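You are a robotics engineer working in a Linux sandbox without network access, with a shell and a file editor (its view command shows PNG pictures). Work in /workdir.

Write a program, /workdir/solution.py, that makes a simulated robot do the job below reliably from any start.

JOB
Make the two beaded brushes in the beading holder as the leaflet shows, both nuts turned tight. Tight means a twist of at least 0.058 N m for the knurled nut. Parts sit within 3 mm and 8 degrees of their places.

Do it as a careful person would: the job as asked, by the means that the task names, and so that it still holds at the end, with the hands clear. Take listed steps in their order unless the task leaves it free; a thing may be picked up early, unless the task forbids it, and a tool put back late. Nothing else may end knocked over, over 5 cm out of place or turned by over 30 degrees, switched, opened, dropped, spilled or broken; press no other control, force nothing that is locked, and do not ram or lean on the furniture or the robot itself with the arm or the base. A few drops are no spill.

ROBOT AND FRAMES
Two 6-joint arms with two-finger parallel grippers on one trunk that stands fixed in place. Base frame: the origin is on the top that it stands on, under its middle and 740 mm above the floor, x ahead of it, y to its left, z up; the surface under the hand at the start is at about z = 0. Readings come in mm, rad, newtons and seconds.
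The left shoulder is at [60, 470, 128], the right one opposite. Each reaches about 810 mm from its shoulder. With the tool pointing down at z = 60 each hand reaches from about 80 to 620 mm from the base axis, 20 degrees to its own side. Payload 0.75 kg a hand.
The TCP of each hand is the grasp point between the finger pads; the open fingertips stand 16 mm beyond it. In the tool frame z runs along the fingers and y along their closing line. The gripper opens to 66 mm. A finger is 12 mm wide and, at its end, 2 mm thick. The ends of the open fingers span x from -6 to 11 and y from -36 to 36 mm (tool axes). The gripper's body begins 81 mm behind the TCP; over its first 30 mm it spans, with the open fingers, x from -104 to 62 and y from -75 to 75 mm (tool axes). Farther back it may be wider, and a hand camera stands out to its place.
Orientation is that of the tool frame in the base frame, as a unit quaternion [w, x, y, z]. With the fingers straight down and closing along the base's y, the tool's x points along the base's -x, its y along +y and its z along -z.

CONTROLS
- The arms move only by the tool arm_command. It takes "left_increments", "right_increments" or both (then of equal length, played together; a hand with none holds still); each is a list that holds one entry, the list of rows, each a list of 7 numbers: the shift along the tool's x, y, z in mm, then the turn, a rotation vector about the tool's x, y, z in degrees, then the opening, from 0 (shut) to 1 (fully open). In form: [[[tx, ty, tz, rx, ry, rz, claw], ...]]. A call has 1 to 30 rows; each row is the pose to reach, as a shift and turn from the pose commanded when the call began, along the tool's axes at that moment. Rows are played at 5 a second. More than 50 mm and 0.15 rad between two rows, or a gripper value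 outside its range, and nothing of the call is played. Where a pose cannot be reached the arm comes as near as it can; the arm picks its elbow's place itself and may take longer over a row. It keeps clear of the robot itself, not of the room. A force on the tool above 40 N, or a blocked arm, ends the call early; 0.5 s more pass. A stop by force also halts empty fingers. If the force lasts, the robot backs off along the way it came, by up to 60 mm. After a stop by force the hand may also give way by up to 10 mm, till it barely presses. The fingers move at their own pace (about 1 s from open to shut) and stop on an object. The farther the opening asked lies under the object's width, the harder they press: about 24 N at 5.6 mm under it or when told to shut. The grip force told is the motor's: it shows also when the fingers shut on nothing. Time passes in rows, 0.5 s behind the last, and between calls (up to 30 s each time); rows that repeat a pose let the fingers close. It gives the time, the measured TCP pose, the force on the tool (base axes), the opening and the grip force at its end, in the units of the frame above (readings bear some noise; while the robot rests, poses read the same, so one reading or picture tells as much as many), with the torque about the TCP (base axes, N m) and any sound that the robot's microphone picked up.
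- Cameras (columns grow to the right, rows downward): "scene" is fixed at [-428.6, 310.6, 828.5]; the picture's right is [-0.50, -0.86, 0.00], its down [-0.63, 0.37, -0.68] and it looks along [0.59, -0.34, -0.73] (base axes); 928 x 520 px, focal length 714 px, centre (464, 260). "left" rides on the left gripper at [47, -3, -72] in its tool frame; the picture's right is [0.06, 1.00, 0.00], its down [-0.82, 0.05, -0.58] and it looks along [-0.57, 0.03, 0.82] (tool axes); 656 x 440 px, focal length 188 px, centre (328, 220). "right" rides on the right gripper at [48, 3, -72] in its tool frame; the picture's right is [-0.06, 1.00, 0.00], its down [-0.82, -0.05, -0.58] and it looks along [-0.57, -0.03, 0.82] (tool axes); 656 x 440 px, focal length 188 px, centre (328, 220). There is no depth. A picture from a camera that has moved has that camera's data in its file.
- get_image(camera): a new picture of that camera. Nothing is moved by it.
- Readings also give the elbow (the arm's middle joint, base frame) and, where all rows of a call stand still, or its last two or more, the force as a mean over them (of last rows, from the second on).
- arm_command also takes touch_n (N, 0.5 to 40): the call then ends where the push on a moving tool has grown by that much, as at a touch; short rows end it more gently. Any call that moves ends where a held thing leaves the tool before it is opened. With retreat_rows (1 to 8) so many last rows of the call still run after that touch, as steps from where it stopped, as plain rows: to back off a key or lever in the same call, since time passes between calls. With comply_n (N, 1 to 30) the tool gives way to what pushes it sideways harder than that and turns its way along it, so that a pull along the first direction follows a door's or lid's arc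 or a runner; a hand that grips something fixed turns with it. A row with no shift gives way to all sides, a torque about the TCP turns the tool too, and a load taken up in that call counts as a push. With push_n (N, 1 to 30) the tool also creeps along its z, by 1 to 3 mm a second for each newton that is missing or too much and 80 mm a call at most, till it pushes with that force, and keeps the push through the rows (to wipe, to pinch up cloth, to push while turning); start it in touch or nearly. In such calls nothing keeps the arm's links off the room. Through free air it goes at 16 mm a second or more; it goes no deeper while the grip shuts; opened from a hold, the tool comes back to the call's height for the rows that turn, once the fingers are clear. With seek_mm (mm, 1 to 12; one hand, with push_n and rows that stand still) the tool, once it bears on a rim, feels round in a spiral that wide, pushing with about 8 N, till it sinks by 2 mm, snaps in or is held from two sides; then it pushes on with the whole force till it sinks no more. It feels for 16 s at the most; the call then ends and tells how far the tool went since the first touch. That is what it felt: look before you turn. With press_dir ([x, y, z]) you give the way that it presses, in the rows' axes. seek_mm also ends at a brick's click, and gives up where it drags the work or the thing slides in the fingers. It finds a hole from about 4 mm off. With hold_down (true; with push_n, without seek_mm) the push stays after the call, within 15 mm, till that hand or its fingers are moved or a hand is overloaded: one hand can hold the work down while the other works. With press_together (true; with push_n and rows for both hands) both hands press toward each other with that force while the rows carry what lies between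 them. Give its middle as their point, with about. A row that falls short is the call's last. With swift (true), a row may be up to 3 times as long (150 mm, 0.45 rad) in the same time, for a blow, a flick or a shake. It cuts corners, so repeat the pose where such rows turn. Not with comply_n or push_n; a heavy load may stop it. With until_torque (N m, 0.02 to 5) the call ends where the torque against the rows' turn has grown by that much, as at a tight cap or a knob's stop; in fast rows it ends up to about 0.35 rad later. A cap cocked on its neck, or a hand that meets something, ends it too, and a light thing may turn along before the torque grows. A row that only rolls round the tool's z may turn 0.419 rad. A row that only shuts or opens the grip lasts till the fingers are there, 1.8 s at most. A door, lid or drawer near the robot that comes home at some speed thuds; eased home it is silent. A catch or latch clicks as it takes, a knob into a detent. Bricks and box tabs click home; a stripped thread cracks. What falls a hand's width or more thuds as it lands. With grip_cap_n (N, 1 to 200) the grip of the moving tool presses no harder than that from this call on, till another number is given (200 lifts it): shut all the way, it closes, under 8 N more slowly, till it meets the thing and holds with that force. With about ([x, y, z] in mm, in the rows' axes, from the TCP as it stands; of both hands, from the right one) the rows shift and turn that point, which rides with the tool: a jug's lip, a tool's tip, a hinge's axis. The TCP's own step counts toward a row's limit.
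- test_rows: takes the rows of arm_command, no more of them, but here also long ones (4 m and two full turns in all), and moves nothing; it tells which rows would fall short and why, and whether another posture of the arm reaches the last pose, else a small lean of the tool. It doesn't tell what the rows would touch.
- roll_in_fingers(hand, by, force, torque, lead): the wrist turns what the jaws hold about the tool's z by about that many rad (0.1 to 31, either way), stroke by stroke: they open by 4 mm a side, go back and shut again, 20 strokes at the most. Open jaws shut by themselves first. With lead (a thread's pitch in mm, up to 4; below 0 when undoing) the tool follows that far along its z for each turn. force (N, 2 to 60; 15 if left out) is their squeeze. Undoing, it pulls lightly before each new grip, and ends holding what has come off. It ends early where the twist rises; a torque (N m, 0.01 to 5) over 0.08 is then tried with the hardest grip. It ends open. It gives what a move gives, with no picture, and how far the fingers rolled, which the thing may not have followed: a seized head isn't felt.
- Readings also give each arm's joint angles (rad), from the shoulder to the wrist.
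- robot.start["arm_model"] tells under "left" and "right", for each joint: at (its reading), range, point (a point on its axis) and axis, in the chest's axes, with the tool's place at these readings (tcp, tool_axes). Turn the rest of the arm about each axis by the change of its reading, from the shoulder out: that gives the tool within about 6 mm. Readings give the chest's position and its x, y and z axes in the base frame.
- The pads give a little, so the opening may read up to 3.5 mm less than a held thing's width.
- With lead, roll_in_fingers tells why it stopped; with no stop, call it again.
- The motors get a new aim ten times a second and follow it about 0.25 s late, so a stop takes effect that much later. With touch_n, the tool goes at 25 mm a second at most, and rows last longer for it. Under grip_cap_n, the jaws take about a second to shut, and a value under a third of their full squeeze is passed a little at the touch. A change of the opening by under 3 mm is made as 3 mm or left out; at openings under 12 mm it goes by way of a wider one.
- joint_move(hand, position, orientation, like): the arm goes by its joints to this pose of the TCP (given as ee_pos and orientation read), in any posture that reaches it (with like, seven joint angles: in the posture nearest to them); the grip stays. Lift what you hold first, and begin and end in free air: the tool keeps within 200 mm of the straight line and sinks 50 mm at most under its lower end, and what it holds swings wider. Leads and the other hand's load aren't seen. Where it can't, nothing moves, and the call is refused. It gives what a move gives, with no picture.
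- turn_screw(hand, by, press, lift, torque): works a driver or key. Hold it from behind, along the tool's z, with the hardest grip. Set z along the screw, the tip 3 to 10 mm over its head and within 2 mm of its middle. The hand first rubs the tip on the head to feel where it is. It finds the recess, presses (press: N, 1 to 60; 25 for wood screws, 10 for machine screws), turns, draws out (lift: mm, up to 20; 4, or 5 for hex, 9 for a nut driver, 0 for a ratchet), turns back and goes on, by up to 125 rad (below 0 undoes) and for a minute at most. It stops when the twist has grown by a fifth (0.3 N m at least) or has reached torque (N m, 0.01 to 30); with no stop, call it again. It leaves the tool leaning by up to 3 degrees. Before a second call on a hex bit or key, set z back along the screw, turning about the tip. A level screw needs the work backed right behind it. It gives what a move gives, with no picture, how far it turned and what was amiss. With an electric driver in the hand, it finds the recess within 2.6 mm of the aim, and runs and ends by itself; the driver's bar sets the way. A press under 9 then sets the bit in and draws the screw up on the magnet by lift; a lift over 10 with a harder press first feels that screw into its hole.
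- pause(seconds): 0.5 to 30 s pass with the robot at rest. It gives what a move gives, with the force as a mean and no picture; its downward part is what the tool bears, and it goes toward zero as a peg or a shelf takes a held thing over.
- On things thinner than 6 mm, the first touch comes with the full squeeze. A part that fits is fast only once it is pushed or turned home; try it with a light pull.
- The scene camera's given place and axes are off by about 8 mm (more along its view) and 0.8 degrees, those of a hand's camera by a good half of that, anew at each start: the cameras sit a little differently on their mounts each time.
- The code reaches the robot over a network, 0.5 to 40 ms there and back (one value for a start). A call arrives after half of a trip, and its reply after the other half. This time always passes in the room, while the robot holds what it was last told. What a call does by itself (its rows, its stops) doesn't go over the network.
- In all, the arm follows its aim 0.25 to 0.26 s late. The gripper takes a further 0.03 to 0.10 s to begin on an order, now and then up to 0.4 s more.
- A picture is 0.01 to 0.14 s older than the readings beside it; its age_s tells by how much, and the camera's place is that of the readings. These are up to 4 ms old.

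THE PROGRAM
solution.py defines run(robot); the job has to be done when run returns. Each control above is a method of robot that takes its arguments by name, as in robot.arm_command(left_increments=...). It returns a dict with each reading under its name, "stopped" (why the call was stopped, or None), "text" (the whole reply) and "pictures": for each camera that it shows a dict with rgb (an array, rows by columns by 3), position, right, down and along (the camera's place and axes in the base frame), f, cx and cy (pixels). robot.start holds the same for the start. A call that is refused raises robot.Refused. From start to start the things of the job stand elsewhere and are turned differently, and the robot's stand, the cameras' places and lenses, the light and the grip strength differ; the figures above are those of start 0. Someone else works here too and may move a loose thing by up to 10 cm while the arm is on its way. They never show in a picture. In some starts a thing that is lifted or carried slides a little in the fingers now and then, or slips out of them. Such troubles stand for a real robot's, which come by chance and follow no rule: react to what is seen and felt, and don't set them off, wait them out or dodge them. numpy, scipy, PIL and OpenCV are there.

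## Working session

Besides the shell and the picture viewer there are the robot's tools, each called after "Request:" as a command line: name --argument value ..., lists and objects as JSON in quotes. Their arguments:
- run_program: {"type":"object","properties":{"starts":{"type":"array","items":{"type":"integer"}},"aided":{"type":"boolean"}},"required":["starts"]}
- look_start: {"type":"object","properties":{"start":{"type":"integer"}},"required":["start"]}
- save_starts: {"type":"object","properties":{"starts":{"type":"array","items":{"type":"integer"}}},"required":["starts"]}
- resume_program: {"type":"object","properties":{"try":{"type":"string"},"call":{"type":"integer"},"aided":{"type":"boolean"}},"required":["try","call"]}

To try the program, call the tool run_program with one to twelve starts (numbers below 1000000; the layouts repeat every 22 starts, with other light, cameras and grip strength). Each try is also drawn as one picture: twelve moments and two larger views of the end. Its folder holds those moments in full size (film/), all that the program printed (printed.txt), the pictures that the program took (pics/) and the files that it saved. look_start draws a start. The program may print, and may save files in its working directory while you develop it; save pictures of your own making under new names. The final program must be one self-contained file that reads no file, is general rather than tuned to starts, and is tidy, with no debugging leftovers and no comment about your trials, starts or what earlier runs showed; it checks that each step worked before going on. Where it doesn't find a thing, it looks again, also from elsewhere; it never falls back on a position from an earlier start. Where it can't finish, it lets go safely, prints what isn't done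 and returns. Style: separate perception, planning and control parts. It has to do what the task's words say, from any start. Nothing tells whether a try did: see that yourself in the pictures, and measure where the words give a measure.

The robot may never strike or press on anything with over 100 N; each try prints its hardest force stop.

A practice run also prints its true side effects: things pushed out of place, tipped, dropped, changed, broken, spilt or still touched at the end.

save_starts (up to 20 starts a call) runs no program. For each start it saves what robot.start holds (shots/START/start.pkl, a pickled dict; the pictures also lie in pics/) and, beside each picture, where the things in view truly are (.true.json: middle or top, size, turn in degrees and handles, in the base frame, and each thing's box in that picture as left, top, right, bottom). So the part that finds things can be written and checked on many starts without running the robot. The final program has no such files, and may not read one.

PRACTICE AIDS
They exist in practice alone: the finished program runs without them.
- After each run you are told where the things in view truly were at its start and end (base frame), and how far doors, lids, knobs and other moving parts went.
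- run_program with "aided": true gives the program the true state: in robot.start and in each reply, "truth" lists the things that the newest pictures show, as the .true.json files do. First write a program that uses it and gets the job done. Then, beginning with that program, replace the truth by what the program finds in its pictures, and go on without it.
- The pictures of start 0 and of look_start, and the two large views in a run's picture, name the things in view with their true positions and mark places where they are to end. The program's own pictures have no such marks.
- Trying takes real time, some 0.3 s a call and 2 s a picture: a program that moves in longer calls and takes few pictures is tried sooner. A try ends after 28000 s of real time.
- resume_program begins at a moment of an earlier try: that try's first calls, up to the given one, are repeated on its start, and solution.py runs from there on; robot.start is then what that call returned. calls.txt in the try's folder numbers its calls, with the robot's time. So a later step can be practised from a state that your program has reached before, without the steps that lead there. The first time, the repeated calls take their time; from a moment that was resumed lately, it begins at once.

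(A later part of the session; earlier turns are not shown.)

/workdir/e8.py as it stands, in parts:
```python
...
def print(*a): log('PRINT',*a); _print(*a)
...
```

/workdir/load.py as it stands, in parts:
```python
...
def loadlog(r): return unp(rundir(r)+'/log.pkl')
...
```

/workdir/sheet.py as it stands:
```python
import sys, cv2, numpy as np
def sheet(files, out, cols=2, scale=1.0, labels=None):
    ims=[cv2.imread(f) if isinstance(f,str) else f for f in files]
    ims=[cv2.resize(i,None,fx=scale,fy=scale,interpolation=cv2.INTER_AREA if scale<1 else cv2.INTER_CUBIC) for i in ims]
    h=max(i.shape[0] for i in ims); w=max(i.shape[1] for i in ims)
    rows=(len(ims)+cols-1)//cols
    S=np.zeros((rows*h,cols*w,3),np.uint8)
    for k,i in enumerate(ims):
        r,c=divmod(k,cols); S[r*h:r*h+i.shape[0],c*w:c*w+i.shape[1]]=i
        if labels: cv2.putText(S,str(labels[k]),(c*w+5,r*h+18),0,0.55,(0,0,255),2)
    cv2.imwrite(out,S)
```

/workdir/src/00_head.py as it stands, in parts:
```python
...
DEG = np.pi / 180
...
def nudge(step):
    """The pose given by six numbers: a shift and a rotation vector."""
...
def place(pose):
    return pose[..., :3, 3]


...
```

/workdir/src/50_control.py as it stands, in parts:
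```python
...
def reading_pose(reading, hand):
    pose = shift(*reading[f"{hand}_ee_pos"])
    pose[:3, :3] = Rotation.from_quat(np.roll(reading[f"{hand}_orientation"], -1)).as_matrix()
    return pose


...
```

Request:
run_program --starts '[140,265,266,281]'

```text
start 140: the program ran to its end; ended at 1085 s after 699 calls; force stops 1, the hardest at 55 N; side effects: none; picture: runs/034_start140/film.png
truly, at the start (base frame, mm): pink blush brush middle [172.0, -247.0, 26.0], turned -90.0 degrees; pink round bead middle [41.0, 100.0, 9.0], turned -83.0 degrees; gold disc bead middle [55.0, 310.0, 5.0], turned 70.0 degrees; white cube bead middle [258.0, 166.0, 8.0], turned -152.0 degrees; purple barrel bead middle [301.0, 32.0, 10.0], turned -79.0 degrees; brown contour brush middle [172.0, -323.0, 26.0], turned -90.0 degrees; teal cube bead middle [91.0, 25.0, 8.0], turned -138.0 degrees; silver disc bead middle [253.0, -39.0, 5.0], turned 56.0 degrees; blue round bead middle [297.0, 390.0, 9.0], turned -33.0 degrees; knurled nut middle [370.0, -459.0, 9.0], turned -95.0 degrees; knurled nut middle [237.0, -412.0, 9.0], turned -94.0 degrees; leaflet middle [452.0, -147.0, 133.0], turned -95.0 degrees; green cube bead middle [194.0, 171.0, 16.0], turned -90.0 degrees; red round bead middle [136.0, 225.0, 17.0], turned -90.0 degrees; magnifying glass middle [665.0, 500.0, 9.0], turned -70.0 degrees
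truly, at the end (base frame, mm): pink blush brush middle [165.0, -8.0, 76.0], turned 91.0 degrees; gold disc bead middle [165.0, -8.0, 95.0], turned 88.0 degrees; white cube bead middle [164.0, -8.0, 108.0], turned 179.0 degrees; purple barrel bead middle [164.0, -8.0, 126.0], turned -99.0 degrees; brown contour brush middle [166.0, -93.0, 76.0], turned -89.0 degrees; teal cube bead middle [165.0, -92.0, 80.0], turned -2.0 degrees; yellow barrel bead middle [166.0, -93.0, 98.0], turned -127.0 degrees; silver disc bead middle [166.0, -93.0, 113.0], turned 53.0 degrees; blue round bead middle [165.0, -93.0, 127.0], turned -81.0 degrees; knurled nut middle [166.0, -93.0, 144.0], turned -171.0 degrees; knurled nut middle [165.0, -8.0, 144.0], turned 134.0 degrees; red round bead middle [136.0, 225.0, 17.0], turned -90.0 degrees; green cube bead middle [194.0, 171.0, 16.0], turned -90.0 degrees; leaflet middle [452.0, -147.0, 133.0], turned -95.0 degrees; notebook middle [625.0, -620.0, 7.0], turned -95.0 degrees
Trouble with the teal cube bead: the fingers have missed the teal cube bead.
Trouble with the knurled nut: the knurled nut doesn't go in as it is held.
The knurled nut seems to have slid in the fingers.
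Both brushes are made.
calls 699 clock 1084 real 1111

start 265: the program ran to its end; ended at 982 s after 622 calls; force stops 0; side effects: none; picture: runs/034_start265/film.png
truly, at the start (base frame, mm): pink blush brush middle [172.0, -147.0, 26.0], turned -90.0 degrees; pink round bead middle [175.0, 233.0, 17.0], turned -97.0 degrees; gold disc bead middle [265.0, 196.0, 5.0], turned -107.0 degrees; white cube bead middle [269.0, -4.0, 8.0], turned -121.0 degrees; purple barrel bead middle [70.0, 77.0, 10.0], turned -168.0 degrees; brown contour brush middle [172.0, -223.0, 26.0], turned -90.0 degrees; teal cube bead middle [219.0, 532.0, 8.0], turned 111.0 degrees; yellow barrel bead middle [391.0, 358.0, 10.0], turned 19.0 degrees; silver disc bead middle [256.0, 333.0, 5.0], turned -38.0 degrees; blue round bead middle [174.0, 310.0, 17.0], turned -180.0 degrees; knurled nut middle [114.0, -296.0, 9.0], turned 174.0 degrees; knurled nut middle [233.0, -315.0, 9.0], turned 74.0 degrees; notebook middle [625.0, -520.0, 7.0], turned -95.0 degrees; green cube bead middle [194.0, 271.0, 16.0], turned -90.0 degrees; red round bead middle [136.0, 325.0, 17.0], turned -90.0 degrees; leaflet middle [459.0, 71.0, 133.0], turned -83.0 degrees
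truly, at the end (base frame, mm): pink blush brush middle [165.0, 92.0, 76.0], turned 92.0 degrees; pink round bead middle [165.0, 91.0, 81.0], turned -118.0 degrees; gold disc bead middle [165.0, 91.0, 95.0], turned -156.0 degrees; white cube bead middle [165.0, 91.0, 108.0], turned -92.0 degrees; purple barrel bead middle [165.0, 91.0, 126.0], turned -152.0 degrees; brown contour brush middle [165.0, 7.0, 76.0], turned 91.0 degrees; teal cube bead middle [166.0, 8.0, 80.0], turned 0.0 degrees; yellow barrel bead middle [165.0, 8.0, 98.0], turned -56.0 degrees; silver disc bead middle [165.0, 8.0, 113.0], turned -84.0 degrees; blue round bead middle [165.0, 8.0, 127.0], turned 147.0 degrees; knurled nut middle [165.0, 92.0, 144.0], turned 39.0 degrees; knurled nut middle [165.0, 7.0, 144.0], turned 143.0 degrees; red round bead middle [136.0, 325.0, 17.0], turned -90.0 degrees; green cube bead middle [194.0, 271.0, 16.0], turned -90.0 degrees; notebook middle [625.0, -520.0, 7.0], turned -95.0 degrees; leaflet middle [459.0, 71.0, 133.0], turned -83.0 degrees
Both brushes are made.
calls 622 clock 982 real 967

start 266: the program ran to its end; ended at 951 s after 628 calls; force stops 0; side effects: none; picture: runs/034_start266/film.png
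truly, at the start (base frame, mm): pink blush brush middle [172.0, -147.0, 26.0], turned -90.0 degrees; pink round bead middle [207.0, 358.0, 17.0], turned -30.0 degrees; gold disc bead middle [258.0, 140.0, 5.0], turned 162.0 degrees; white cube bead middle [241.0, 90.0, 8.0], turned 65.0 degrees; purple barrel bead middle [335.0, 468.0, 10.0], turned 84.0 degrees; brown contour brush middle [172.0, -223.0, 26.0], turned -90.0 degrees; teal cube bead middle [271.0, 318.0, 8.0], turned 7.0 degrees; yellow barrel bead middle [-30.0, 279.0, 10.0], turned -23.0 degrees; silver disc bead middle [74.0, 148.0, 5.0], turned 92.0 degrees; blue round bead middle [94.0, 47.0, 9.0], turned 72.0 degrees; knurled nut middle [24.0, -269.0, 9.0], turned -133.0 degrees; knurled nut middle [32.0, -160.0, 9.0], turned 70.0 degrees; leaflet middle [468.0, 42.0, 133.0], turned -103.0 degrees; green cube bead middle [194.0, 271.0, 16.0], turned -90.0 degrees; red round bead middle [136.0, 325.0, 17.0], turned -90.0 degrees
truly, at the end (base frame, mm): pink blush brush middle [164.0, 92.0, 76.0], turned 90.0 degrees; pink round bead middle [165.0, 92.0, 81.0], turned -67.0 degrees; gold disc bead middle [165.0, 92.0, 95.0], turned 142.0 degrees; white cube bead middle [164.0, 92.0, 108.0], turned 91.0 degrees; purple barrel bead middle [164.0, 92.0, 126.0], turned 12.0 degrees; brown contour brush middle [165.0, 8.0, 76.0], turned 90.0 degrees; teal cube bead middle [165.0, 8.0, 80.0], turned 2.0 degrees; yellow barrel bead middle [165.0, 9.0, 98.0], turned 7.0 degrees; silver disc bead middle [165.0, 9.0, 113.0], turned 102.0 degrees; blue round bead middle [165.0, 9.0, 127.0], turned 83.0 degrees; knurled nut middle [164.0, 92.0, 144.0], turned 74.0 degrees; knurled nut middle [165.0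, 8.0, 144.0], turned -148.0 degrees; red round bead middle [136.0, 325.0, 17.0], turned -90.0 degrees; green cube bead middle [194.0, 271.0, 16.0], turned -90.0 degrees; notebook middle [625.0, -520.0, 7.0], turned -95.0 degrees
Both brushes are made.
calls 628 clock 951 real 948

start 281: the program ran to its end; ended at 1017 s after 634 calls; force stops 0; side effects: none; picture: runs/034_start281/film.png
truly, at the start (base frame, mm): pink blush brush middle [172.0, -197.0, 26.0], turned -90.0 degrees; pink round bead middle [25.0, 335.0, 9.0], turned 148.0 degrees; gold disc bead middle [356.0, 384.0, 5.0], turned -70.0 degrees; white cube bead middle [229.0, 21.0, 8.0], turned 153.0 degrees; purple barrel bead middle [178.0, 168.0, 18.0], turned 90.0 degrees; brown contour brush middle [172.0, -273.0, 26.0], turned -90.0 degrees; teal cube bead middle [57.0, 272.0, 8.0], turned -2.0 degrees; yellow barrel bead middle [336.0, 199.0, 10.0], turned -84.0 degrees; silver disc bead middle [378.0, 198.0, 5.0], turned 176.0 degrees; blue round bead middle [179.0, 342.0, 17.0], turned -12.0 degrees; knurled nut middle [150.0, -354.0, 9.0], turned 61.0 degrees; knurled nut middle [55.0, -181.0, 9.0], turned -82.0 degrees; notebook middle [625.0, -570.0, 7.0], turned -95.0 degrees; green cube bead middle [194.0, 221.0, 16.0], turned -90.0 degrees; red round bead middle [136.0, 275.0, 17.0], turned -90.0 degrees; leaflet middle [470.0, -73.0, 133.0], turned -97.0 degrees
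truly, at the end (base frame, mm): pink blush brush middle [165.0, 43.0, 76.0], turned 94.0 degrees; pink round bead middle [165.0, 43.0, 81.0], turned -113.0 degrees; gold disc bead middle [165.0, 43.0, 95.0], turned -130.0 degrees; white cube bead middle [165.0, 43.0, 108.0], turned 179.0 degrees; purple barrel bead middle [165.0, 43.0, 126.0], turned 72.0 degrees; brown contour brush middle [165.0, -43.0, 76.0], turned 92.0 degrees; teal cube bead middle [164.0, -42.0, 80.0], turned 0.0 degrees; yellow barrel bead middle [165.0, -43.0, 98.0], turned -107.0 degrees; silver disc bead middle [164.0, -42.0, 113.0], turned 150.0 degrees; blue round bead middle [164.0, -43.0, 127.0], turned -157.0 degrees; knurled nut middle [165.0, 43.0, 144.0], turned 80.0 degrees; knurled nut middle [165.0, -43.0, 144.0], turned 76.0 degrees; red round bead middle [136.0, 275.0, 17.0], turned -90.0 degrees; green cube bead middle [194.0, 221.0, 16.0], turned -90.0 degrees; notebook middle [625.0, -570.0, 7.0], turned -95.0 degrees; leaflet middle [470.0, -73.0, 133.0], turned -97.0 degrees
Trouble with the knurled nut: the way down isn't free.
Both brushes are made.
calls 634 clock 1016 real 1017
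```

```bash
cd /workdir && grep -n -B14 -A10 "STOPPED" runs/034_start140/log.txt | cut -c1-230; grep -n -B12 -A3 "PRINT Trouble" runs/034_start140/log.txt | cut -c1-230
```

```text
149-[365 552s]   roll 5.29 wrist 2.74 twist 0.07
150-[368 553s] along 0.7999211 []
151-[372 557s] mounted left 5 True no truth
152-[387 576s] grip 0.0 15.7
153-[388 581s]   roll 5.5 wrist 2.78 twist -0.0
154-[394 589s] grip 0.0 15.7
155-[395 595s]   roll 5.5 wrist 2.77 twist 0.03
156-[400 602s] grip 0.0 15.7
157-[401 608s]   roll 5.5 wrist 2.76 twist -0.02
158-[406 615s] grip 0.0 15.7
159-[407 622s]   roll 5.5 wrist 2.78 twist -0.01
160-[412 629s] grip 0.0 15.7
161-[413 634s]   roll 5.5 wrist 2.78 twist -0.02
162-[418 641s] grip 0.0 15.7
163:[419 646s] STOPPED arm_command stopped in row 23 (right hand): the torque grew by the amount asked; the commanded pose is now the measured one
164-[424 653s] grip 0.0 15.7
165-[428 656s] twists True 0.019 [0.02, 0.0, 0.03, 0.02, -0.02, 0.05, 0.19, 0.2] 12
166-[432 658s] along 0.17034513 []
167-[439 676s] cube 2 skew -12.1 []
168-[446 689s] grip 0.0 16.7
169-[451 693s] twists True 0.019 [0.11, 0.05, 0.07, 0.15, 0.23] 5
170-[452 694s]   roll -0.27 wrist -1.34 twist 0.01
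171-[456 697s] along 0.22457306 []
172-[463 714s] cube 2 skew 1.1 []
173-[463 714s] CHECKPOINT right5 call 463
--
193-[517 778s] held [-1.5  0.7  1.6 -0.1  0.8 -0. ] w 15.7 blind: no truth
194-[520 782s] PROBE knurled nut False [-1.6 -2.2  1.5] 18.0
195-[522 783s] held [-1.2  0.6  0.9 -0.2  1.9 -0. ] w 15.7 blind: no truth
196-[526 788s] PROBE knurled nut False [ 1.  -0.7  1.7] 16.8
197-[528 789s] held [-1.5  0.6  1.6  0.  -0.7  0. ] w 15.7 blind: no truth
198-[534 795s] PROBE knurled nut False [-0.7 -2.6  2. ] 17.7
199-[536 796s] held [-1.   0.6  0.3 -0.1  2.6 -0. ] w 15.7 blind: no truth
200-[541 802s] PROBE knurled nut False [-1.3 -0.2  2. ] 17.6
201-[543 803s] held [-1.7  0.5  1.3 -0.2  2.8 -0. ] w 15.7 blind: no truth
202-[549 809s] PROBE knurled nut False [-0.2 -1.8  2. ] 15.7
203-[551 811s] held [-1.3  0.5  0.7  0.   0.6  0. ] w 15.7 blind: no truth
204-[555 815s] PROBE knurled nut False [-2.4 -1.9  2.3] 14.7
205-[557 817s] held [-0.9  0.5 -0.3 -0.2  1.1 -0. ] w 15.7 blind: no truth
206-[558 818s] PRINT Trouble with the knurled nut: the knurled nut doesn't go in as it is held.
207:[560 822s] STOPPED arm_command stopped in row 9 (right hand): the force on the tool passed its limit at 55 N (the readings are from after the stop); the commanded pose is now the measured one
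208-[565 829s] held [ 1.6  0.  -6.7 -0.3  4.4  0. ] w 15.9 blind: no truth
209-[565 829s] PRINT The knurled nut seems to have slid in the fingers.
210-[576 853s] inspect knurled nut [  26. -151.    8.] -> knurled nut [  28.  -149.8    8.6] q 1.15 no truth
211-[576 853s] == knurled nut right cost 25 right take [  28.  -149.8   18.6] yaw 45 slant 0 put [166.4 -94.1 154.5] yaw 29 slant 0
212-[580 865s] again knurled nut [  28.4 -148.4    8.5] o 0.73 b 0.75 no truth [ 0.4  1.5 -0.1 -0.  -0.   0. ]
213-[584 869s] grip 0.0 16.7
214-[585 869s] held [ 0.2  0.6 -1.4  0.1  6.9  0. ] w 16.7 blind: no truth
215-[587 871s] held [-0.2  0.5 -0.4 -0.1  4.6 -0. ] w 16.7 blind: no truth
216-[590 880s] held [-0.1  0.7 -0.1 -0.2  4.3  0. ] w 16.7 blind: no truth
217-[590 880s] offset [ 1.4 -0.1  0. ]
--
219-[593 889s]   roll 5.34 wrist 2.74 twist 0.02
220-[596 890s] along 0.83597153 []
221-[600 894s] mounted right 5 True no truth
222-[615 914s] grip 0.0 15.7
223-[616 919s]   roll 5.5 wrist 2.77 twist -0.03
224-[621 926s] grip 0.0 15.7
225-[622 934s]   roll 5.5 wrist 2.77 twist 0.02
226-[627 940s] grip 0.0 15.7
227-[628 946s]   roll 5.5 wrist 2.76 twist 0.08
228-[634 954s] grip 0.0 15.7
229-[635 963s]   roll 5.5 wrist 2.77 twist 0.03
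230-[640 970s] grip 0.0 15.7
231-[641 978s]   roll 5.5 wrist 2.77 twist -0.01
232-[648 987s] grip 0.0 15.7
233:[649 995s] STOPPED arm_command stopped in row 22 (right hand): the torque grew by the amount asked; the commanded pose is now the measured one
234-[655 1002s] grip 0.0 16.7
235-[659 1005s] twists True 0.001 [0.01, -0.0, 0.01, -0.02, 0.0, 0.14, 0.14, 0.17] 12
236-[663 1008s] along 0.15141208 []
237-[670 1028s] cube 2 skew -15.2 []
238-[678 1047s] grip 0.0 16.2
239-[681 1049s] twists True 0.001 [0.21, 0.11, 0.22] 3
240-[682 1050s]   roll -0.3 wrist -1.52 twist -0.02
241-[686 1053s] along 0.25067323 []
242-[694 1073s] cube 2 skew -1.2 []
243-[696 1077s] mounted left 5 True no truth
1-[45 74s] stock [('brown contour brush', [162.0, -325.0, 26.0], 0.75), ('pink round bead', [43.0, 99.0, 9.0], 0.79), ('pink blush brush', [163.0, -249.0, 26.0], 0.54), ('red round bead', [141.0, 223.0, 17.0], 1.14), ('green cube 
2-[45 74s] search False [167. -52.   0.] 0.46
3-[48 86s] inspect teal cube bead [94. 24.  8.] -> teal cube bead [91.8 22.4  7.9] q 0.99 no truth
4-[48 86s] == teal cube bead left cost 69 None take [97.5 21.7 17.7] yaw -8 slant 10 put [313.6 109.2  17.7] yaw 30 slant 10
5-[50 93s] again teal cube bead [93.5 23.7  7.9] o 0.57 b 1.00 no truth [ 2.1 -0.2  0.  -0.1 -0.  -2.8]
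6-[54 96s] grip 0.0 19.2
7:[54 96s] PRINT Trouble with the teal cube bead: the fingers have missed the teal cube bead.
8-[58 101s] search True [99. 24. 17.] 0.15
9-[60 104s] search True [99. 24. 17.] 0.22
10-[62 106s] search True [99. 24. 17.] 0.29
--
194-[520 782s] PROBE knurled nut False [-1.6 -2.2  1.5] 18.0
195-[522 783s] held [-1.2  0.6  0.9 -0.2  1.9 -0. ] w 15.7 blind: no truth
196-[526 788s] PROBE knurled nut False [ 1.  -0.7  1.7] 16.8
197-[528 789s] held [-1.5  0.6  1.6  0.  -0.7  0. ] w 15.7 blind: no truth
198-[534 795s] PROBE knurled nut False [-0.7 -2.6  2. ] 17.7
199-[536 796s] held [-1.   0.6  0.3 -0.1  2.6 -0. ] w 15.7 blind: no truth
200-[541 802s] PROBE knurled nut False [-1.3 -0.2  2. ] 17.6
201-[543 803s] held [-1.7  0.5  1.3 -0.2  2.8 -0. ] w 15.7 blind: no truth
202-[549 809s] PROBE knurled nut False [-0.2 -1.8  2. ] 15.7
203-[551 811s] held [-1.3  0.5  0.7  0.   0.6  0. ] w 15.7 blind: no truth
204-[555 815s] PROBE knurled nut False [-2.4 -1.9  2.3] 14.7
205-[557 817s] held [-0.9  0.5 -0.3 -0.2  1.1 -0. ] w 15.7 blind: no truth
206:[558 818s] PRINT Trouble with the knurled nut: the knurled nut doesn't go in as it is held.
207-[560 822s] STOPPED arm_command stopped in row 9 (right hand): the force on the tool passed its limit at 55 N (the readings are from after the stop); the commanded pose is now the measured one
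208-[565 829s] held [ 1.6  0.  -6.7 -0.3  4.4  0. ] w 15.9 blind: no truth
209-[565 829s] PRINT The knurled nut seems to have slid in the fingers.
```

View /workdir/runs/034_start140/film.png

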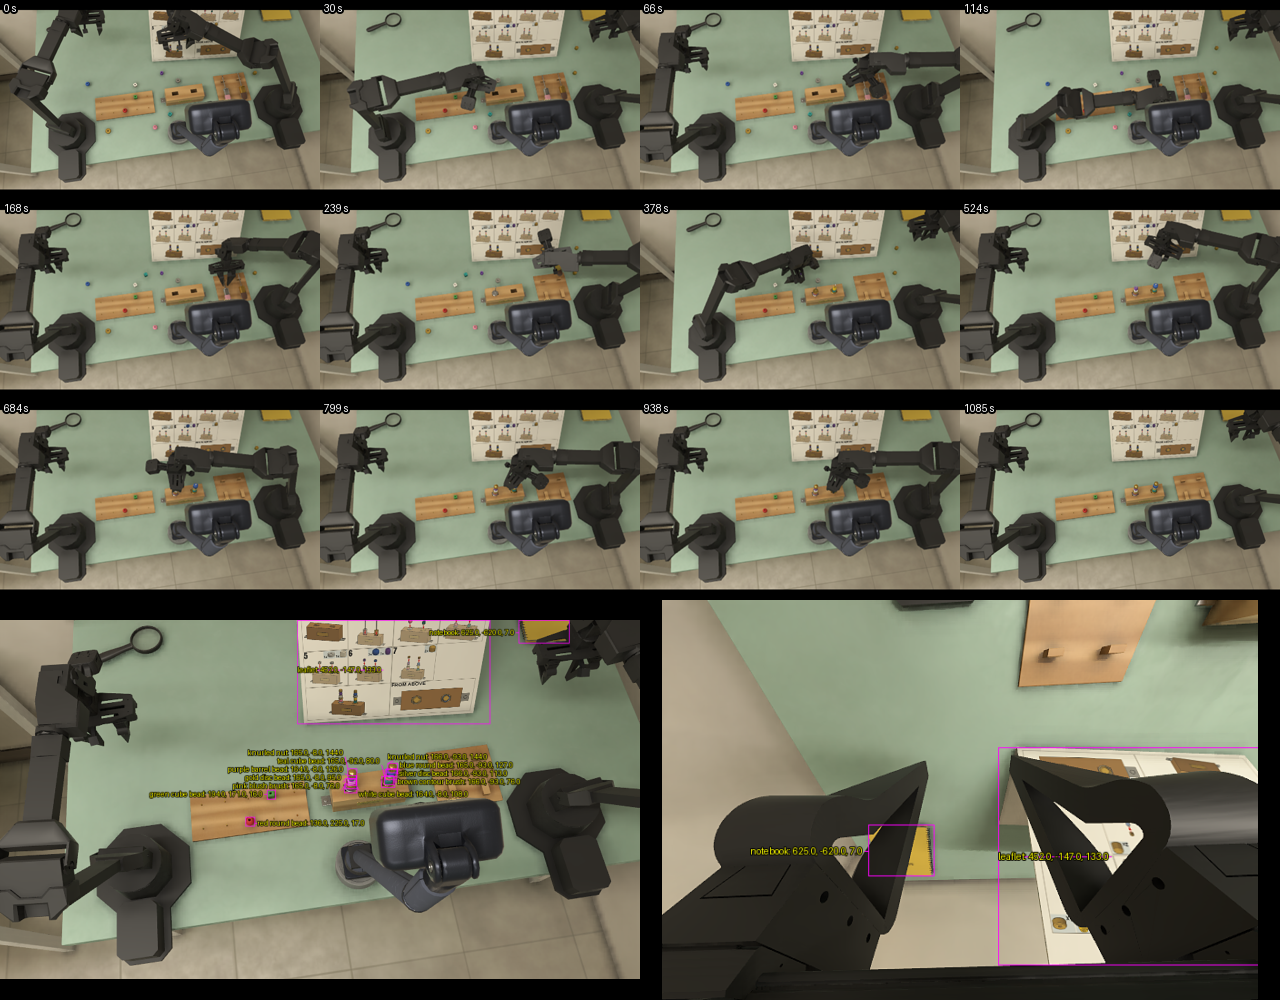

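```bash
cd /workdir && cat t16.py t9.py; python t16.py 034_start140 550 566; sed -n 173,194p runs/034_start140/log.txt | cut -c1-200; python - <<'E'
from load import *
for s in (140,265,266,281):
  print(s,[round(float(np.mean(cv2.imread(f'runs/034_start{s}/pics/000_{h}.png').max(-1)>=250)),2) for h in('left','right','scene')])
E
```

```text
from load import *
r=sys.argv[1]; a,b=map(int,sys.argv[2:4]); calls,notes=loadlog(r)
F={n['n']:n for n in notes if n['kind']=='follow'}
for i in range(a,b+1):
    name,k,o=calls[i]
    if name in('get_image','test_rows'): print(i,name); continue
    h=next((x for x in('left','right') if x+'_increments' in k or k.get('hand')==x),'left')
    rows=k.get(h+'_increments',[[[0]*7]])[0]
    print(i,name,len(rows),np.round(rows[-1],1),'pos',o[h+'_ee_pos'],'F',o[h+'_wrist_force'],'w',o[h+'_grip_width'],'miss',F[i]['miss'].round(1) if i in F else '',o['stopped'] and 'STOP')
from load import *
r=sys.argv[1]; calls,notes=loadlog(r); want=list(map(int,sys.argv[2:]))
V=[n for n in notes if n['kind']=='view']
print([n['n'] for n in V])
ims=[]
for n in V:
    if n['n'] in want or (want[0]<0 and n['n'] in [x['n'] for x in V[want[0]:]]):
        v=getview(r,n); ims.append(v.rgb[:,:,::-1].copy()); cv2.putText(ims[-1],str(n['n']),(10,30),0,1,(255,255,255),2)
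sheet(ims,'v/a.png',3 if len(ims)>4 else 2)
550 arm_command 4 [ -0.3  -5.2 -33.3   1.5   2.3  -0.6   0. ] pos [162.1, -87.9, 165.9] F [-0.4, 1.2, -5.1] w 15.7 miss [-0.2 -1.1 -1.1] None
551 get_image
552 arm_command 3 [-12.9  -8.3   7.3   0.3  -1.3  -0.1   0. ] pos [154.6, -89.1, 164.5] F [3.7, 7.0, 2.3] w 15.7 miss [-1.8  0.1 -1.8] None
553 arm_command 1 [ 0.8 -0.  13.7 -1.  -1.7  0.2  0. ] pos [153.7, -89.2, 162.8] F [1.1, -3.3, 0.4] w 15.7 miss [-0.7  0.3 -0. ] None
554 arm_command 1 [ -0.8   0.9 -12.7   0.7   1.9  -0.1   0. ] pos [153.3, -89.2, 162.8] F [3.4, 7.1, 0.2] w 15.7 miss [-0.4  0.3 -0. ] None
555 arm_command 6 [ 1.8  2.5 26.  -0.6 -1.7  0.6  0. ] pos [155.5, -87.4, 154.5] F [2.8, 3.0, 14.7] w 15.7 miss [-2.4 -1.9 -4.7] None
556 arm_command 4 [ -1.   -6.  -34.1   1.5   2.1  -0.7   0. ] pos [154.3, -87.8, 164.2] F [2.3, -0.1, -5.9] w 15.7 miss [-1.3 -1.2  0.6] None
557 get_image
558 arm_command 3 [  7.3   8.3 -12.7  -0.4   0.4   0.5   0. ] pos [159.0, -87.8, 176.8] F [-0.6, 1.8, -4.5] w 15.7 miss [-1.7 -1.   0.1] None
559 arm_command 4 [ -0.1  -3.4 -19.9   0.3   0.2  -0.7   0. ] pos [159.1, -86.8, 196.8] F [-0.6, -0.8, -6.3] w 15.7 miss [-0.3 -0.7 -0. ] None
560 arm_command 12 [-151.6  -36.2  152.3   -1.4   -2.3  -14.2    0. ] pos [131.9, -96.7, 178.9] F [2.3, -6.7, 0.6] w 15.9 miss  STOP
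561 joint_move 1 [0 0 0 0 0 0 0] pos [133.0, -96.5, 180.0] F [1.4, 0.3, 0.1] w 15.9 miss  None
562 arm_command 10 [ 30.4  11.5 -12.4   0.7  -7.1   3.9   0. ] pos [160.3, -85.2, 197.5] F [-2.8, -6.2, -3.9] w 15.9 miss [-1.  -1.5 -0.6] None
563 arm_command 1 [-1.3 -0.2 -4.1  0.3  0.6 -0.1  0. ] pos [160.9, -85.1, 197.4] F [-0.6, -1.9, -1.4] w 15.9 miss [-0.7 -0.1  0. ] None
564 arm_command 13 [-151.3  -35.4  146.    -1.3   -1.2  -14.8    0. ] pos [17.8, -149.7, 55.4] F [0.4, 6.5, -1.3] w 15.9 miss [-0.4 -0.7 -0.7] None
565 get_image
566 arm_command 5 [ 0.3  6.6 46.  -0.8 -3.6  1.7  0. ] pos [20.5, -149.6, 18.0] F [0.0, 0.1, 2.5] w 15.9 miss [-1.5 -0.2 -0. ] None
[463 714s] CHECKPOINT right5 call 463
[469 728s] inspect knurled nut [ 365. -463.    8.] -> knurled nut [ 367.1 -464.     8.4] q 0.83 no truth
[469 728s] == knurled nut right cost 25 right take [ 367.1 -464.    18.4] yaw 105 slant 0 put [166.4 -94.1 154.5] yaw 179 slant 0
[471 731s] again knurled nut [ 366.7 -464.5    8.5] o 0.64 b 1.00 no truth [-0.3 -0.5  0.1 -0.   0.  -0. ]
[475 735s] grip 0.0 15.7
[476 735s] held [ 0.2  0.5 -0.4  0.   2.2 -0. ] w 15.7 blind: no truth
[478 737s] held [-0.7  0.6  1.   0.  -1.1 -0. ] w 15.7 blind: no truth
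[481 745s] held [-1.   0.6  2.  -0.1  0.8 -0. ] w 15.7 blind: no truth
[481 745s] offset [0.5 0.1 0.1]
[483 748s] PROBE knurled nut False [-0.4 -1.5  0.7] 19.5
[485 749s] held [-1.2  0.6  2.  -0.1 -0.1  0. ] w 15.7 blind: no truth
[489 753s] PROBE knurled nut False [-0.  -0.8  0.8] 17.3
[491 755s] held [-1.6  0.5  2.3 -0.1  1.6 -0. ] w 15.7 blind: no truth
[495 759s] PROBE knurled nut False [-0.8 -0.5  1.2] 18.6
[497 760s] held [-1.2  0.6  1.6 -0.1  2.5 -0. ] w 15.7 blind: no truth
[501 764s] PROBE knurled nut False [-0.3 -0.4  1.2] 18.6
[503 766s] held [-1.6  0.6  2.2 -0.1  1.3 -0. ] w 15.7 blind: no truth
[506 769s] PROBE knurled nut False [ 0.3 -1.1  1.5] 16.9
[508 770s] held [-1.1  0.6  1.2 -0.1  0.9 -0. ] w 15.7 blind: no truth
[515 777s] PROBE knurled nut False [-1.  -0.8  1.4] 15.1
[517 778s] held [-1.5  0.7  1.6 -0.1  0.8 -0. ] w 15.7 blind: no truth
[520 782s] PROBE knurled nut False [-1.6 -2.2  1.5] 18.0
140 [0.0, 0.52, 0.0]
265 [0.03, 0.46, 0.0]
266 [0.12, 0.14, 0.0]
281 [0.07, 0.0, 0.29]
```

```bash
cd /workdir && cat src/40_paths.py src/38_layout.py
```

```text
# ======================================================================================================
# PLANNING: clearance and paths
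# ======================================================================================================

def balls(xs, ys, zs, radius):
    """Rows of x, y, z and radius."""
    return grid(xs, ys, zs, radius)


def finger_balls():
    """One finger, with y counted from its gripping face at the tip."""
    profile = np.array([  # z, least x, most x, inner y, outer y
        (-81, -20, 20, 7, 28), (-60, -20, 20, 7, 28), (-40, -25, 30, 5, 27), (-20, -17, 20, 3, 19),
        (0, -7, 13, 1.5, 9), (16, -1, 10, 0, 2.6)], float).T
    rows = []
    for z in (14.7, 10, 4, -4, -14, -26, -42, -62):
        low, high, inner, outer = (np.interp(z, profile[0], column) for column in profile[1:])
        radius = (outer - inner) / 2
        rows.append(balls(np.linspace(low + radius, high - radius, 3), inner + radius, z, radius))
    return np.vstack(rows)


NO_LOAD = np.zeros((0, 4))
FINGER_BALLS = finger_balls()
BODY_BALLS = np.vstack([
    balls((-22, -5, 12), np.linspace(-63, 63, 8), -87, 17),
    balls((-22, -3), (-12, 12), -117, 25),
    balls((-93, -68), (-10, 10), (-106, -127), 20),
    balls((33, 51), 0, -84, 17),
    balls(0, 0, (-150, -175, -200), 40)])


def hand_balls(opening):
    finger = FINGER_BALLS + (0, opening / 2, 0, 0)
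    return np.vstack([finger, finger * (1, -1, 1, 1), BODY_BALLS])


def link_balls(chain, elbow, wrist):
    """Places and radii of balls that fill the upper arm and the forearm."""
    along = np.linspace(0, 1, 7)[:, None]
    upper = chain.shoulder + (elbow - chain.shoulder)[..., None, :] * along[3:]
    fore = elbow[..., None, :] + (wrist - elbow)[..., None, :] * along[1:-1]
    return np.concatenate([upper, fore], axis=-2), np.r_[[58.0] * 4, [42.0] * 5]


def arm_solids(chain, joints):
    """An arm as an obstacle to the other."""
    elbow, wrist, tool = chain.frames(joints)
    return [cylinder("arm", chain.shoulder, elbow, 65), cylinder("arm", elbow, wrist, 50),
            Solid("arm", tool @ shift(0, 0, -110), (40, 40, 128)), Solid("arm", tool @ shift(-22, 0, -105), (86, 76, 36)),
            Solid("arm", tool @ shift(0, 0, -40), (30, 62, 56))]


@dataclass
class Space:
    """The room that one arm has, with this opening and with a load given as balls in the tool frame."""
    chain: Chain
    solids: list
    opening: float
    load: np.ndarray = field(default_factory=NO_LOAD.copy)

    def ball_gaps(self, joints):
        """For each posture, the gaps of all balls to all solids and, last, to the table; in portions."""
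        shape = np.vstack([hand_balls(self.opening), self.load])
        for part in np.array_split(np.nan_to_num(joints).reshape(-1, 6), joints.size // 600 + 1):
            elbow, wrist, tool = self.chain.frames(part)
            links, link_radii = link_balls(self.chain, elbow, wrist)
            points = np.concatenate([carry(tool, shape[:, :3]), links], axis=-2)
            apart = np.concatenate([distances(self.solids, points), points[..., Z:]], axis=-1)
            yield apart - np.r_[shape[:, 3], link_radii][:, None]

    def gaps(self, joints):
        """For each posture, the least gap to each solid and to the table."""
        return np.concatenate([gaps.min(axis=-2) for gaps in self.ball_gaps(joints)]).reshape(joints.shape[:-1] + (-1,))

    def split_gaps(self, joints, floor):
        """The least gap, without and with those of the fingers' ends to whatever lies no higher than a
        floor. In the former the fingers' ends, which are placed finely, count as farther off."""
        supports = np.array([top_of(solid) < floor + 0.5 for solid in self.solids] + [True])
        ends = np.nonzero(hand_balls(self.opening)[:, Z] > -20)[0]
        rows = []
        for gaps in self.ball_gaps(joints):
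            least = gaps.min(axis=(1, 2))
            gaps[:, ends[:, None], supports] = np.inf
            gaps[:, ends] *= 2.5
            rows.append((gaps.min(axis=(1, 2)), least))
        return [np.concatenate(column).reshape(joints.shape[:-1]) for column in zip(*rows)]

    def clearance(self, joints):
        """The least gap to anything; far below zero for a posture that the arm can't take."""
        return np.where(self.chain.ease(joints) < 0, -999.0, self.gaps(joints).min(axis=-1))


JOINT_LEVERS = np.array([450.0, 450.0, 380.0, 280.0, 280.0, 220.0])
UNSEEN_HEIGHT = 20.0


def between(first, second, spacing=14.0):
    """Postures from one to another, straight through the joints' space."""
    return np.linspace(first, second, int(length((second - first) * JOINT_LEVERS) / spacing) + 2)


def straight(chain, first, second, spacing=4.0):
    """Postures that take the tool along a straight line."""
    spin = gap(first, second)[3:]
    count = int(max(length(place(second) - place(first)), 200 * length(spin)) / spacing) + 2
    poses = first @ nudge(np.linspace(np.zeros(6), np.r_[0, 0, 0, spin], count))
    poses[:, :3, 3] = np.linspace(place(first), place(second), count)
    return chain.solve(poses)


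def detours(chain, start, goal):
    """Postures above and beside the direct way, through which a path may lead."""
    direct = chain.tool(np.linspace(start, goal, 5))
    inward = unit((chain.shoulder - place(direct)) * (1, 1, 0))
    offsets = np.vstack([grid((0, 45, 110, 190), (-70, 0, 70, 160), 0), grid((20, 75), (-35, 0, 35), (-50, 0, 50))])
    poses = [shift(*(UP * lift + inward * pull + np.cross(UP, inward) * aside).T) @ direct for lift, pull, aside in offsets]
    postures = chain.solve(np.concatenate(poses))
    spun = [np.c_[postures[:, :5], np.full(len(postures), end[5])] for end in (start, goal)]
    return np.vstack([postures] + spun)


def plan_path(space, start, goal, margin, blocked=()):
    """A short path that keeps the margin, also over unseen things on the table, but for its ends where
    these have less, and that stays away from postures in which the arm was blocked; None if there is none."""
    ends = np.array([start, goal])
    end_gaps = space.gaps(ends)
    margins = np.r_[np.full(len(space.solids), margin), margin + UNSEEN_HEIGHT]

    def is_free(postures):
        from_ends = length((postures[:, None] - ends) * JOINT_LEVERS)[..., None]
        needed = np.minimum(margins, (end_gaps - 1.5 + 0.06 * from_ends).min(axis=1))
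        free = np.all(space.gaps(postures) >= needed, axis=-1)
        for posture in blocked:
            free &= length((postures - posture) * JOINT_LEVERS) > min(80, length((start - posture) * JOINT_LEVERS) - 1)
        return free

    if is_free(between(start, goal)).all():
        return ends
    nodes = detours(space.chain, start, goal)
    nodes = nodes[space.chain.ease(nodes) > 0]
    nodes = np.vstack([ends, nodes[is_free(nodes)]])
    costs = length((nodes[:, None] - nodes) * JOINT_LEVERS) + 40
    costs[0, 1] = costs[1, 0] = 0
    checked = set()
    for _ in range(400):
        _, previous = dijkstra(costs, indices=1, return_predecessors=True)
        if previous[0] < 0:
            break
        route = [0]
        while route[-1] != 1:
            route.append(previous[route[-1]])
        for a, b in set(zip(route, route[1:])) - checked:
            postures = between(nodes[a], nodes[b])
            free = is_free(postures)
            if not free.all():
                worst = postures[~free][np.sum(~free) // 2]
                costs[passes_near(nodes, worst, min(12.0, 0.25 * length((worst - ends) * JOINT_LEVERS).min()))] = 0
                costs[a, b] = costs[b, a] = 0
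                break
            checked.add((a, b))
        else:
            return nodes[route]
    return None


def way_back(path, posture):
    """The path from a posture on or beside a path back to its start."""
    misses = [length((between(a, b) - posture) * JOINT_LEVERS).min() for a, b in zip(path, path[1:])]
    return np.vstack([posture, path[np.argmin(misses)::-1]])


def passes_near(nodes, posture, distance):
    """Which straight ways between two nodes come this near to a posture."""
    offsets = (nodes - posture) * JOINT_LEVERS
    products = offsets @ offsets.T
    own = np.diag(products)
    spans = own[:, None] + own - 2 * products + 1e-6
    along = np.clip((own[:, None] - products) / spans, 0, 1)
    return own[:, None] - 2 * along * (own[:, None] - products) + along ** 2 * spans < distance ** 2


def tool_down(position, yaw, tilt=0.0):
    """A pose of the tool that points down. Its camera looks toward the heading yaw; a tilt above zero
    swings the fingers that way too, and the body back over the camera's side."""
    position = np.asarray(position, float)
    return on_table(position[..., X], position[..., Y], yaw, position[..., Z]) @ turn(Y, np.pi - tilt)
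# ======================================================================================================
# PERCEPTION: all that is known of the table
# ======================================================================================================

@dataclass
class Layout:
    """The station's pose, the leaflet's pose in the station's frame, the arms' shoulders, the loose things,
    and how many parts each socket has got."""
    station: np.ndarray
    leaflet: np.ndarray
    shoulders: list
    stock: Stock = field(default_factory=Stock)
    levels: dict = field(default_factory=lambda: dict.fromkeys(RECIPE, 0))

    def seat(self, side, level):
        return self.station @ seat(side, level)

    def stack(self, side):
        return Stack(self.station, side)

    def floor(self, spot):
        return floor_under(self.station, spot)

    def furniture(self):
        feet = [solid.moved(shift(*shoulder[:2])) for shoulder in self.shoulders for solid in ARM_FOOT]
        station = [*WOODWORK, *FITTINGS, *FENCE, *(solid.moved(self.leaflet) for solid in LEAFLET)]
        return [solid.moved(self.station) for solid in station] + list(POST) + feet

    def stacks(self):
        """What stands in the sockets; a rod is named after its side."""
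        solids = []
        for side, level in self.levels.items():
            if level:
                solids += [cylinder("stack", (0, SOCKET_Y[side], HOLDER_TOP), (0, SOCKET_Y[side], HOLDER_TOP + height), radius)
                           for height, radius in ((COLLAR_TOP, 13.5), (stack_height(side, level), 11))]
                solids.append(cylinder(side, (0, SOCKET_Y[side], HOLDER_TOP), (0, SOCKET_Y[side], HOLDER_TOP + ROD_TIP), 2))
        return [solid.moved(self.station) for solid in solids]

    def screens(self):
        """The fixed things that hide what lies behind them."""
        return [solid for solid in self.furniture() + self.stacks() if solid.name not in ("pin", *RECIPE)]

    def solids(self, *but):
        """All obstacles, but for some loose things or the rods of some sides."""
        loose = [solid for thing in self.stock.things if thing not in but for solid in thing.solids]
        return self.furniture() + [solid for solid in self.stacks() if solid.name not in but] + loose


class Coverage:
    """Which places on the table the hands' cameras have shown from near by."""
    RANGE = 300.0

    def __init__(self, layout):
        cells = carry(layout.station, grid(np.arange(*WORK_X, 20), np.arange(*WORK_Y, 20), 9))
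        cells[:, Z] += [layout.floor(cell) for cell in cells]
        self.cells = cells[distances(layout.screens(), cells).min(axis=1) > 7]
        self.seen, self.ever_seen = np.zeros((2, len(self.cells)), bool)

    def add(self, view, screens):
        pixels = view.project(self.cells)
        shown = view.shows(pixels, 12) & (length(self.cells - view.eye) < self.RANGE) & (view.rays(pixels)[:, Z] < -0.5)
        shown &= sample(view.colours.black, pixels) < 0.5
        shown[shown] = in_sight(view.eye, self.cells[shown], screens, 4.0)
        self.seen |= shown
        self.ever_seen |= shown

    @property
    def shown(self):
        return self.cells[self.ever_seen]

    def mark(self, spot, radius, seen):
        self.seen[length((self.cells - spot)[:, :2]) <= radius] = seen

    def next_spot(self, around, radius):
        """The unseen place near a spot that has most unseen ones round it; None if there is none."""
        apart = length((self.cells - around)[:, :2])
        wanted = ~self.seen & (apart < radius)
        if not wanted.any():
            return None
        cells, weights = self.cells[wanted], np.exp(-apart[wanted] / 110)
        return cells[np.argmax(np.exp(-0.5 * (length(cells[:, None] - cells) / 60) ** 2) @ weights)]
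```

```bash
cd /workdir && python - <<'E'
from load import *
calls,notes=loadlog('034_start140')
for i in (559,560,561,562,564):
    name,k,o=calls[i]
    print(i,name,o['clock'],o['right_ee_pos'],o['right_joint angles'],o['right_wrist_force'],o['right_moment'])
    if name=='arm_command':
        P=reading_pose(calls[i-1][2],'right')
        for r in k['right_increments'][0]:
            print('   ',np.round(r,1),place(P@nudge(np.r_[r[:3],np.array(r[3:6])*DEG])).round())
print(calls[560][2]['text'])
E
python t9.py 034_start140 551 557 565 | tail -1 | cut -c1-50
```

```text
559 arm_command 819.4 [159.1, -86.8, 196.8] [1.286, 0.108, 0.0, 1.541, 0.061, 1.468, -2.587] [-0.6, -0.8, -6.3] [0.03, 0.01, 0.01]
    [ 0.2 -2.2 -3.   0.3  0.2 -0.5  0. ] [158. -86. 180.]
    [ 0.1 -2.7 -9.9  0.3  0.2 -0.6  0. ] [158. -86. 187.]
    [ -0.1  -3.2 -16.7   0.3   0.2  -0.7   0. ] [158. -86. 194.]
    [ -0.1  -3.4 -19.9   0.3   0.2  -0.7   0. ] [158. -86. 197.]
560 arm_command 821.7 [131.9, -96.7, 178.9] [1.389, 0.005, 0.0, 1.733, -0.019, 1.286, -2.532] [2.3, -6.7, 0.6] [0.14, -0.09, 0.0]
    [-8.  -4.7  9.4 -0.3 -0.6 -0.7  0. ] [150. -88. 188.]
    [-18.4 -12.7  16.1  -0.3  -0.8  -1.9   0. ] [136. -89. 182.]
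    [-29.3 -20.2  22.8  -0.3  -1.   -3.2   0. ] [123. -90. 176.]
    [-34.4 -23.5  25.9  -0.3  -1.1  -3.8   0. ] [116. -91. 173.]
    [-39.3 -26.2  32.8  -0.3  -1.2  -4.3   0. ] [111. -92. 166.]
    [-50.5 -31.4  47.7  -0.4  -1.4  -5.3   0. ] [ 98. -95. 152.]
    [-68.9 -37.5  70.2  -0.5  -1.7  -7.    0. ] [  79. -102.  130.]
    [-88.7 -41.3  92.2  -0.6  -1.9  -8.7   0. ] [  61. -111.  109.]
    [-109.7  -42.5  113.4   -0.8   -2.2  -10.4    0. ] [  43. -123.   88.]
    [-131.5  -41.   133.8   -0.9   -2.4  -12.2    0. ] [  27. -138.   67.]
    [-146.   -38.6  146.6   -1.1   -2.6  -13.3    0. ] [  17. -149.   55.]
    [-151.6  -36.2  152.3   -1.4   -2.3  -14.2    0. ] [  14. -154.   49.]
561 joint_move 822.5 [133.0, -96.5, 180.0] [1.388, 0.005, 0.0, 1.731, -0.021, 1.286, -2.536] [1.4, 0.3, 0.1] [-0.18, 0.09, 0.02]
562 arm_command 825.0 [160.3, -85.2, 197.5] [1.281, 0.115, 0.0, 1.532, 0.07, 1.47, -2.587] [-2.8, -6.2, -3.9] [0.16, -0.02, -0.03]
    [ 0.3 -4.3  3.3  0.1 -1.6  0.2  0. ] [130. -93. 177.]
    [-0.6 -7.7  3.4  0.3 -3.4  0.1  0. ] [127. -91. 177.]
    [ 0.2 -8.9  3.5  0.4 -5.1  0.5  0. ] [127. -90. 177.]
    [ -0.8 -12.4   3.4   0.6  -6.9   0.4   0. ] [124. -88. 177.]
    [ -1.2 -14.    3.3   0.7  -7.7   0.3   0. ] [122. -87. 177.]
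    [  2.7 -11.2   1.5   0.7  -7.6   0.8   0. ] [127. -87. 179.]
    [11.  -5.  -2.5  0.7 -7.5  1.7  0. ] [137. -86. 184.]
    [19.1  1.5 -6.5  0.7 -7.3  2.6  0. ] [147. -85. 188.]
    [ 26.9   8.3 -10.5   0.7  -7.2   3.5   0. ] [157. -85. 193.]
    [ 30.4  11.5 -12.4   0.7  -7.1   3.9   0. ] [162. -85. 195.]
564 arm_command 829.1 [17.8, -149.7, 55.4] [1.676, 0.045, 0.0, 2.128, 0.054, 0.955, -2.475] [0.4, 6.5, -1.3] [-0.2, -0.02, 0.01]
    [-3.7 -6.1 14.  -0.9 -1.  -0.8  0. ] [153. -82. 184.]
    [ -9.9 -16.7  24.   -0.9  -1.2  -2.1   0. ] [141. -78. 175.]
    [-19.7 -31.2  39.3  -1.4  -1.2  -4.    0. ] [123. -73. 161.]
    [-31.7 -46.2  54.6  -1.5  -1.4  -5.9   0. ] [104. -69. 147.]
    [-40.1 -55.4  64.4  -1.6  -1.5  -7.2   0. ] [ 91. -67. 138.]
    [-44.2 -59.5  69.   -1.6  -1.6  -7.7   0. ] [ 85. -67. 133.]
    [-50.9 -60.4  61.8  -0.5  -0.2  -8.3   0. ] [ 79. -71. 141.]
    [-64.7 -60.   74.7  -0.6  -0.4  -9.2   0. ] [ 69. -80. 128.]
    [-86.4 -57.4  94.1  -0.7  -0.6 -10.6   0. ] [ 53. -95. 109.]
    [-108.4  -52.3  112.6   -0.9   -0.8  -12.     0. ] [  39. -113.   90.]
    [-130.5  -44.8  130.2   -1.1   -1.   -13.4    0. ] [  26. -132.   73.]
    [-144.7  -38.6  141.1   -1.3   -1.1  -14.3    0. ] [  19. -146.   61.]
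    [-151.3  -35.4  146.    -1.3   -1.2  -14.8    0. ] [  16. -152.   56.]
clock: 821.7
left_ee_pos: [269.6, 450.5, 228.1]
left_orientation: [-0.014, -0.023, 0.999, -0.018]
left_wrist_force: [0.0, 0.3, 1.0]
left_moment: [0.02, 0.03, -0.01]
left_grip_width: 46.2
left_gripper_force: 0.0
left_joint angles: [0.058, -0.476, 0.0, 2.028, 0.037, 1.614, 0.105]
left_elbow: [-25.0, 475.0, 421.8]
right_ee_pos: [131.9, -96.7, 178.9]
right_orientation: [-0.043, 0.922, 0.382, 0.039]
right_wrist_force: [2.3, -6.7, 0.6]
right_moment: [0.14, -0.09, 0.0]
right_grip_width: 15.9
right_gripper_force: 31.1
right_joint angles: [1.389, 0.005, 0.0, 1.733, -0.019, 1.286, -2.532]
right_elbow: [71.1, -410.1, 428.0]
right joints allow a turn about the tool's z of: [5.585, -0.524]
chest position: [-0.2, 0.0, 128.0]
chest axes: [[1.0, 0.0, 0.0], [0.0, 1.0, 0.0], [0.0, 0.0, 1.0]]
stops so far: 1, the hardest at 55 N
stopped in row 9 (right hand): the force on the tool passed its limit at 55 N (the readings are from after the stop); the commanded pose is now the measured one
[6, 8, 10, 12, 14, 16, 18, 20, 22, 24, 27, 29, 31,
```

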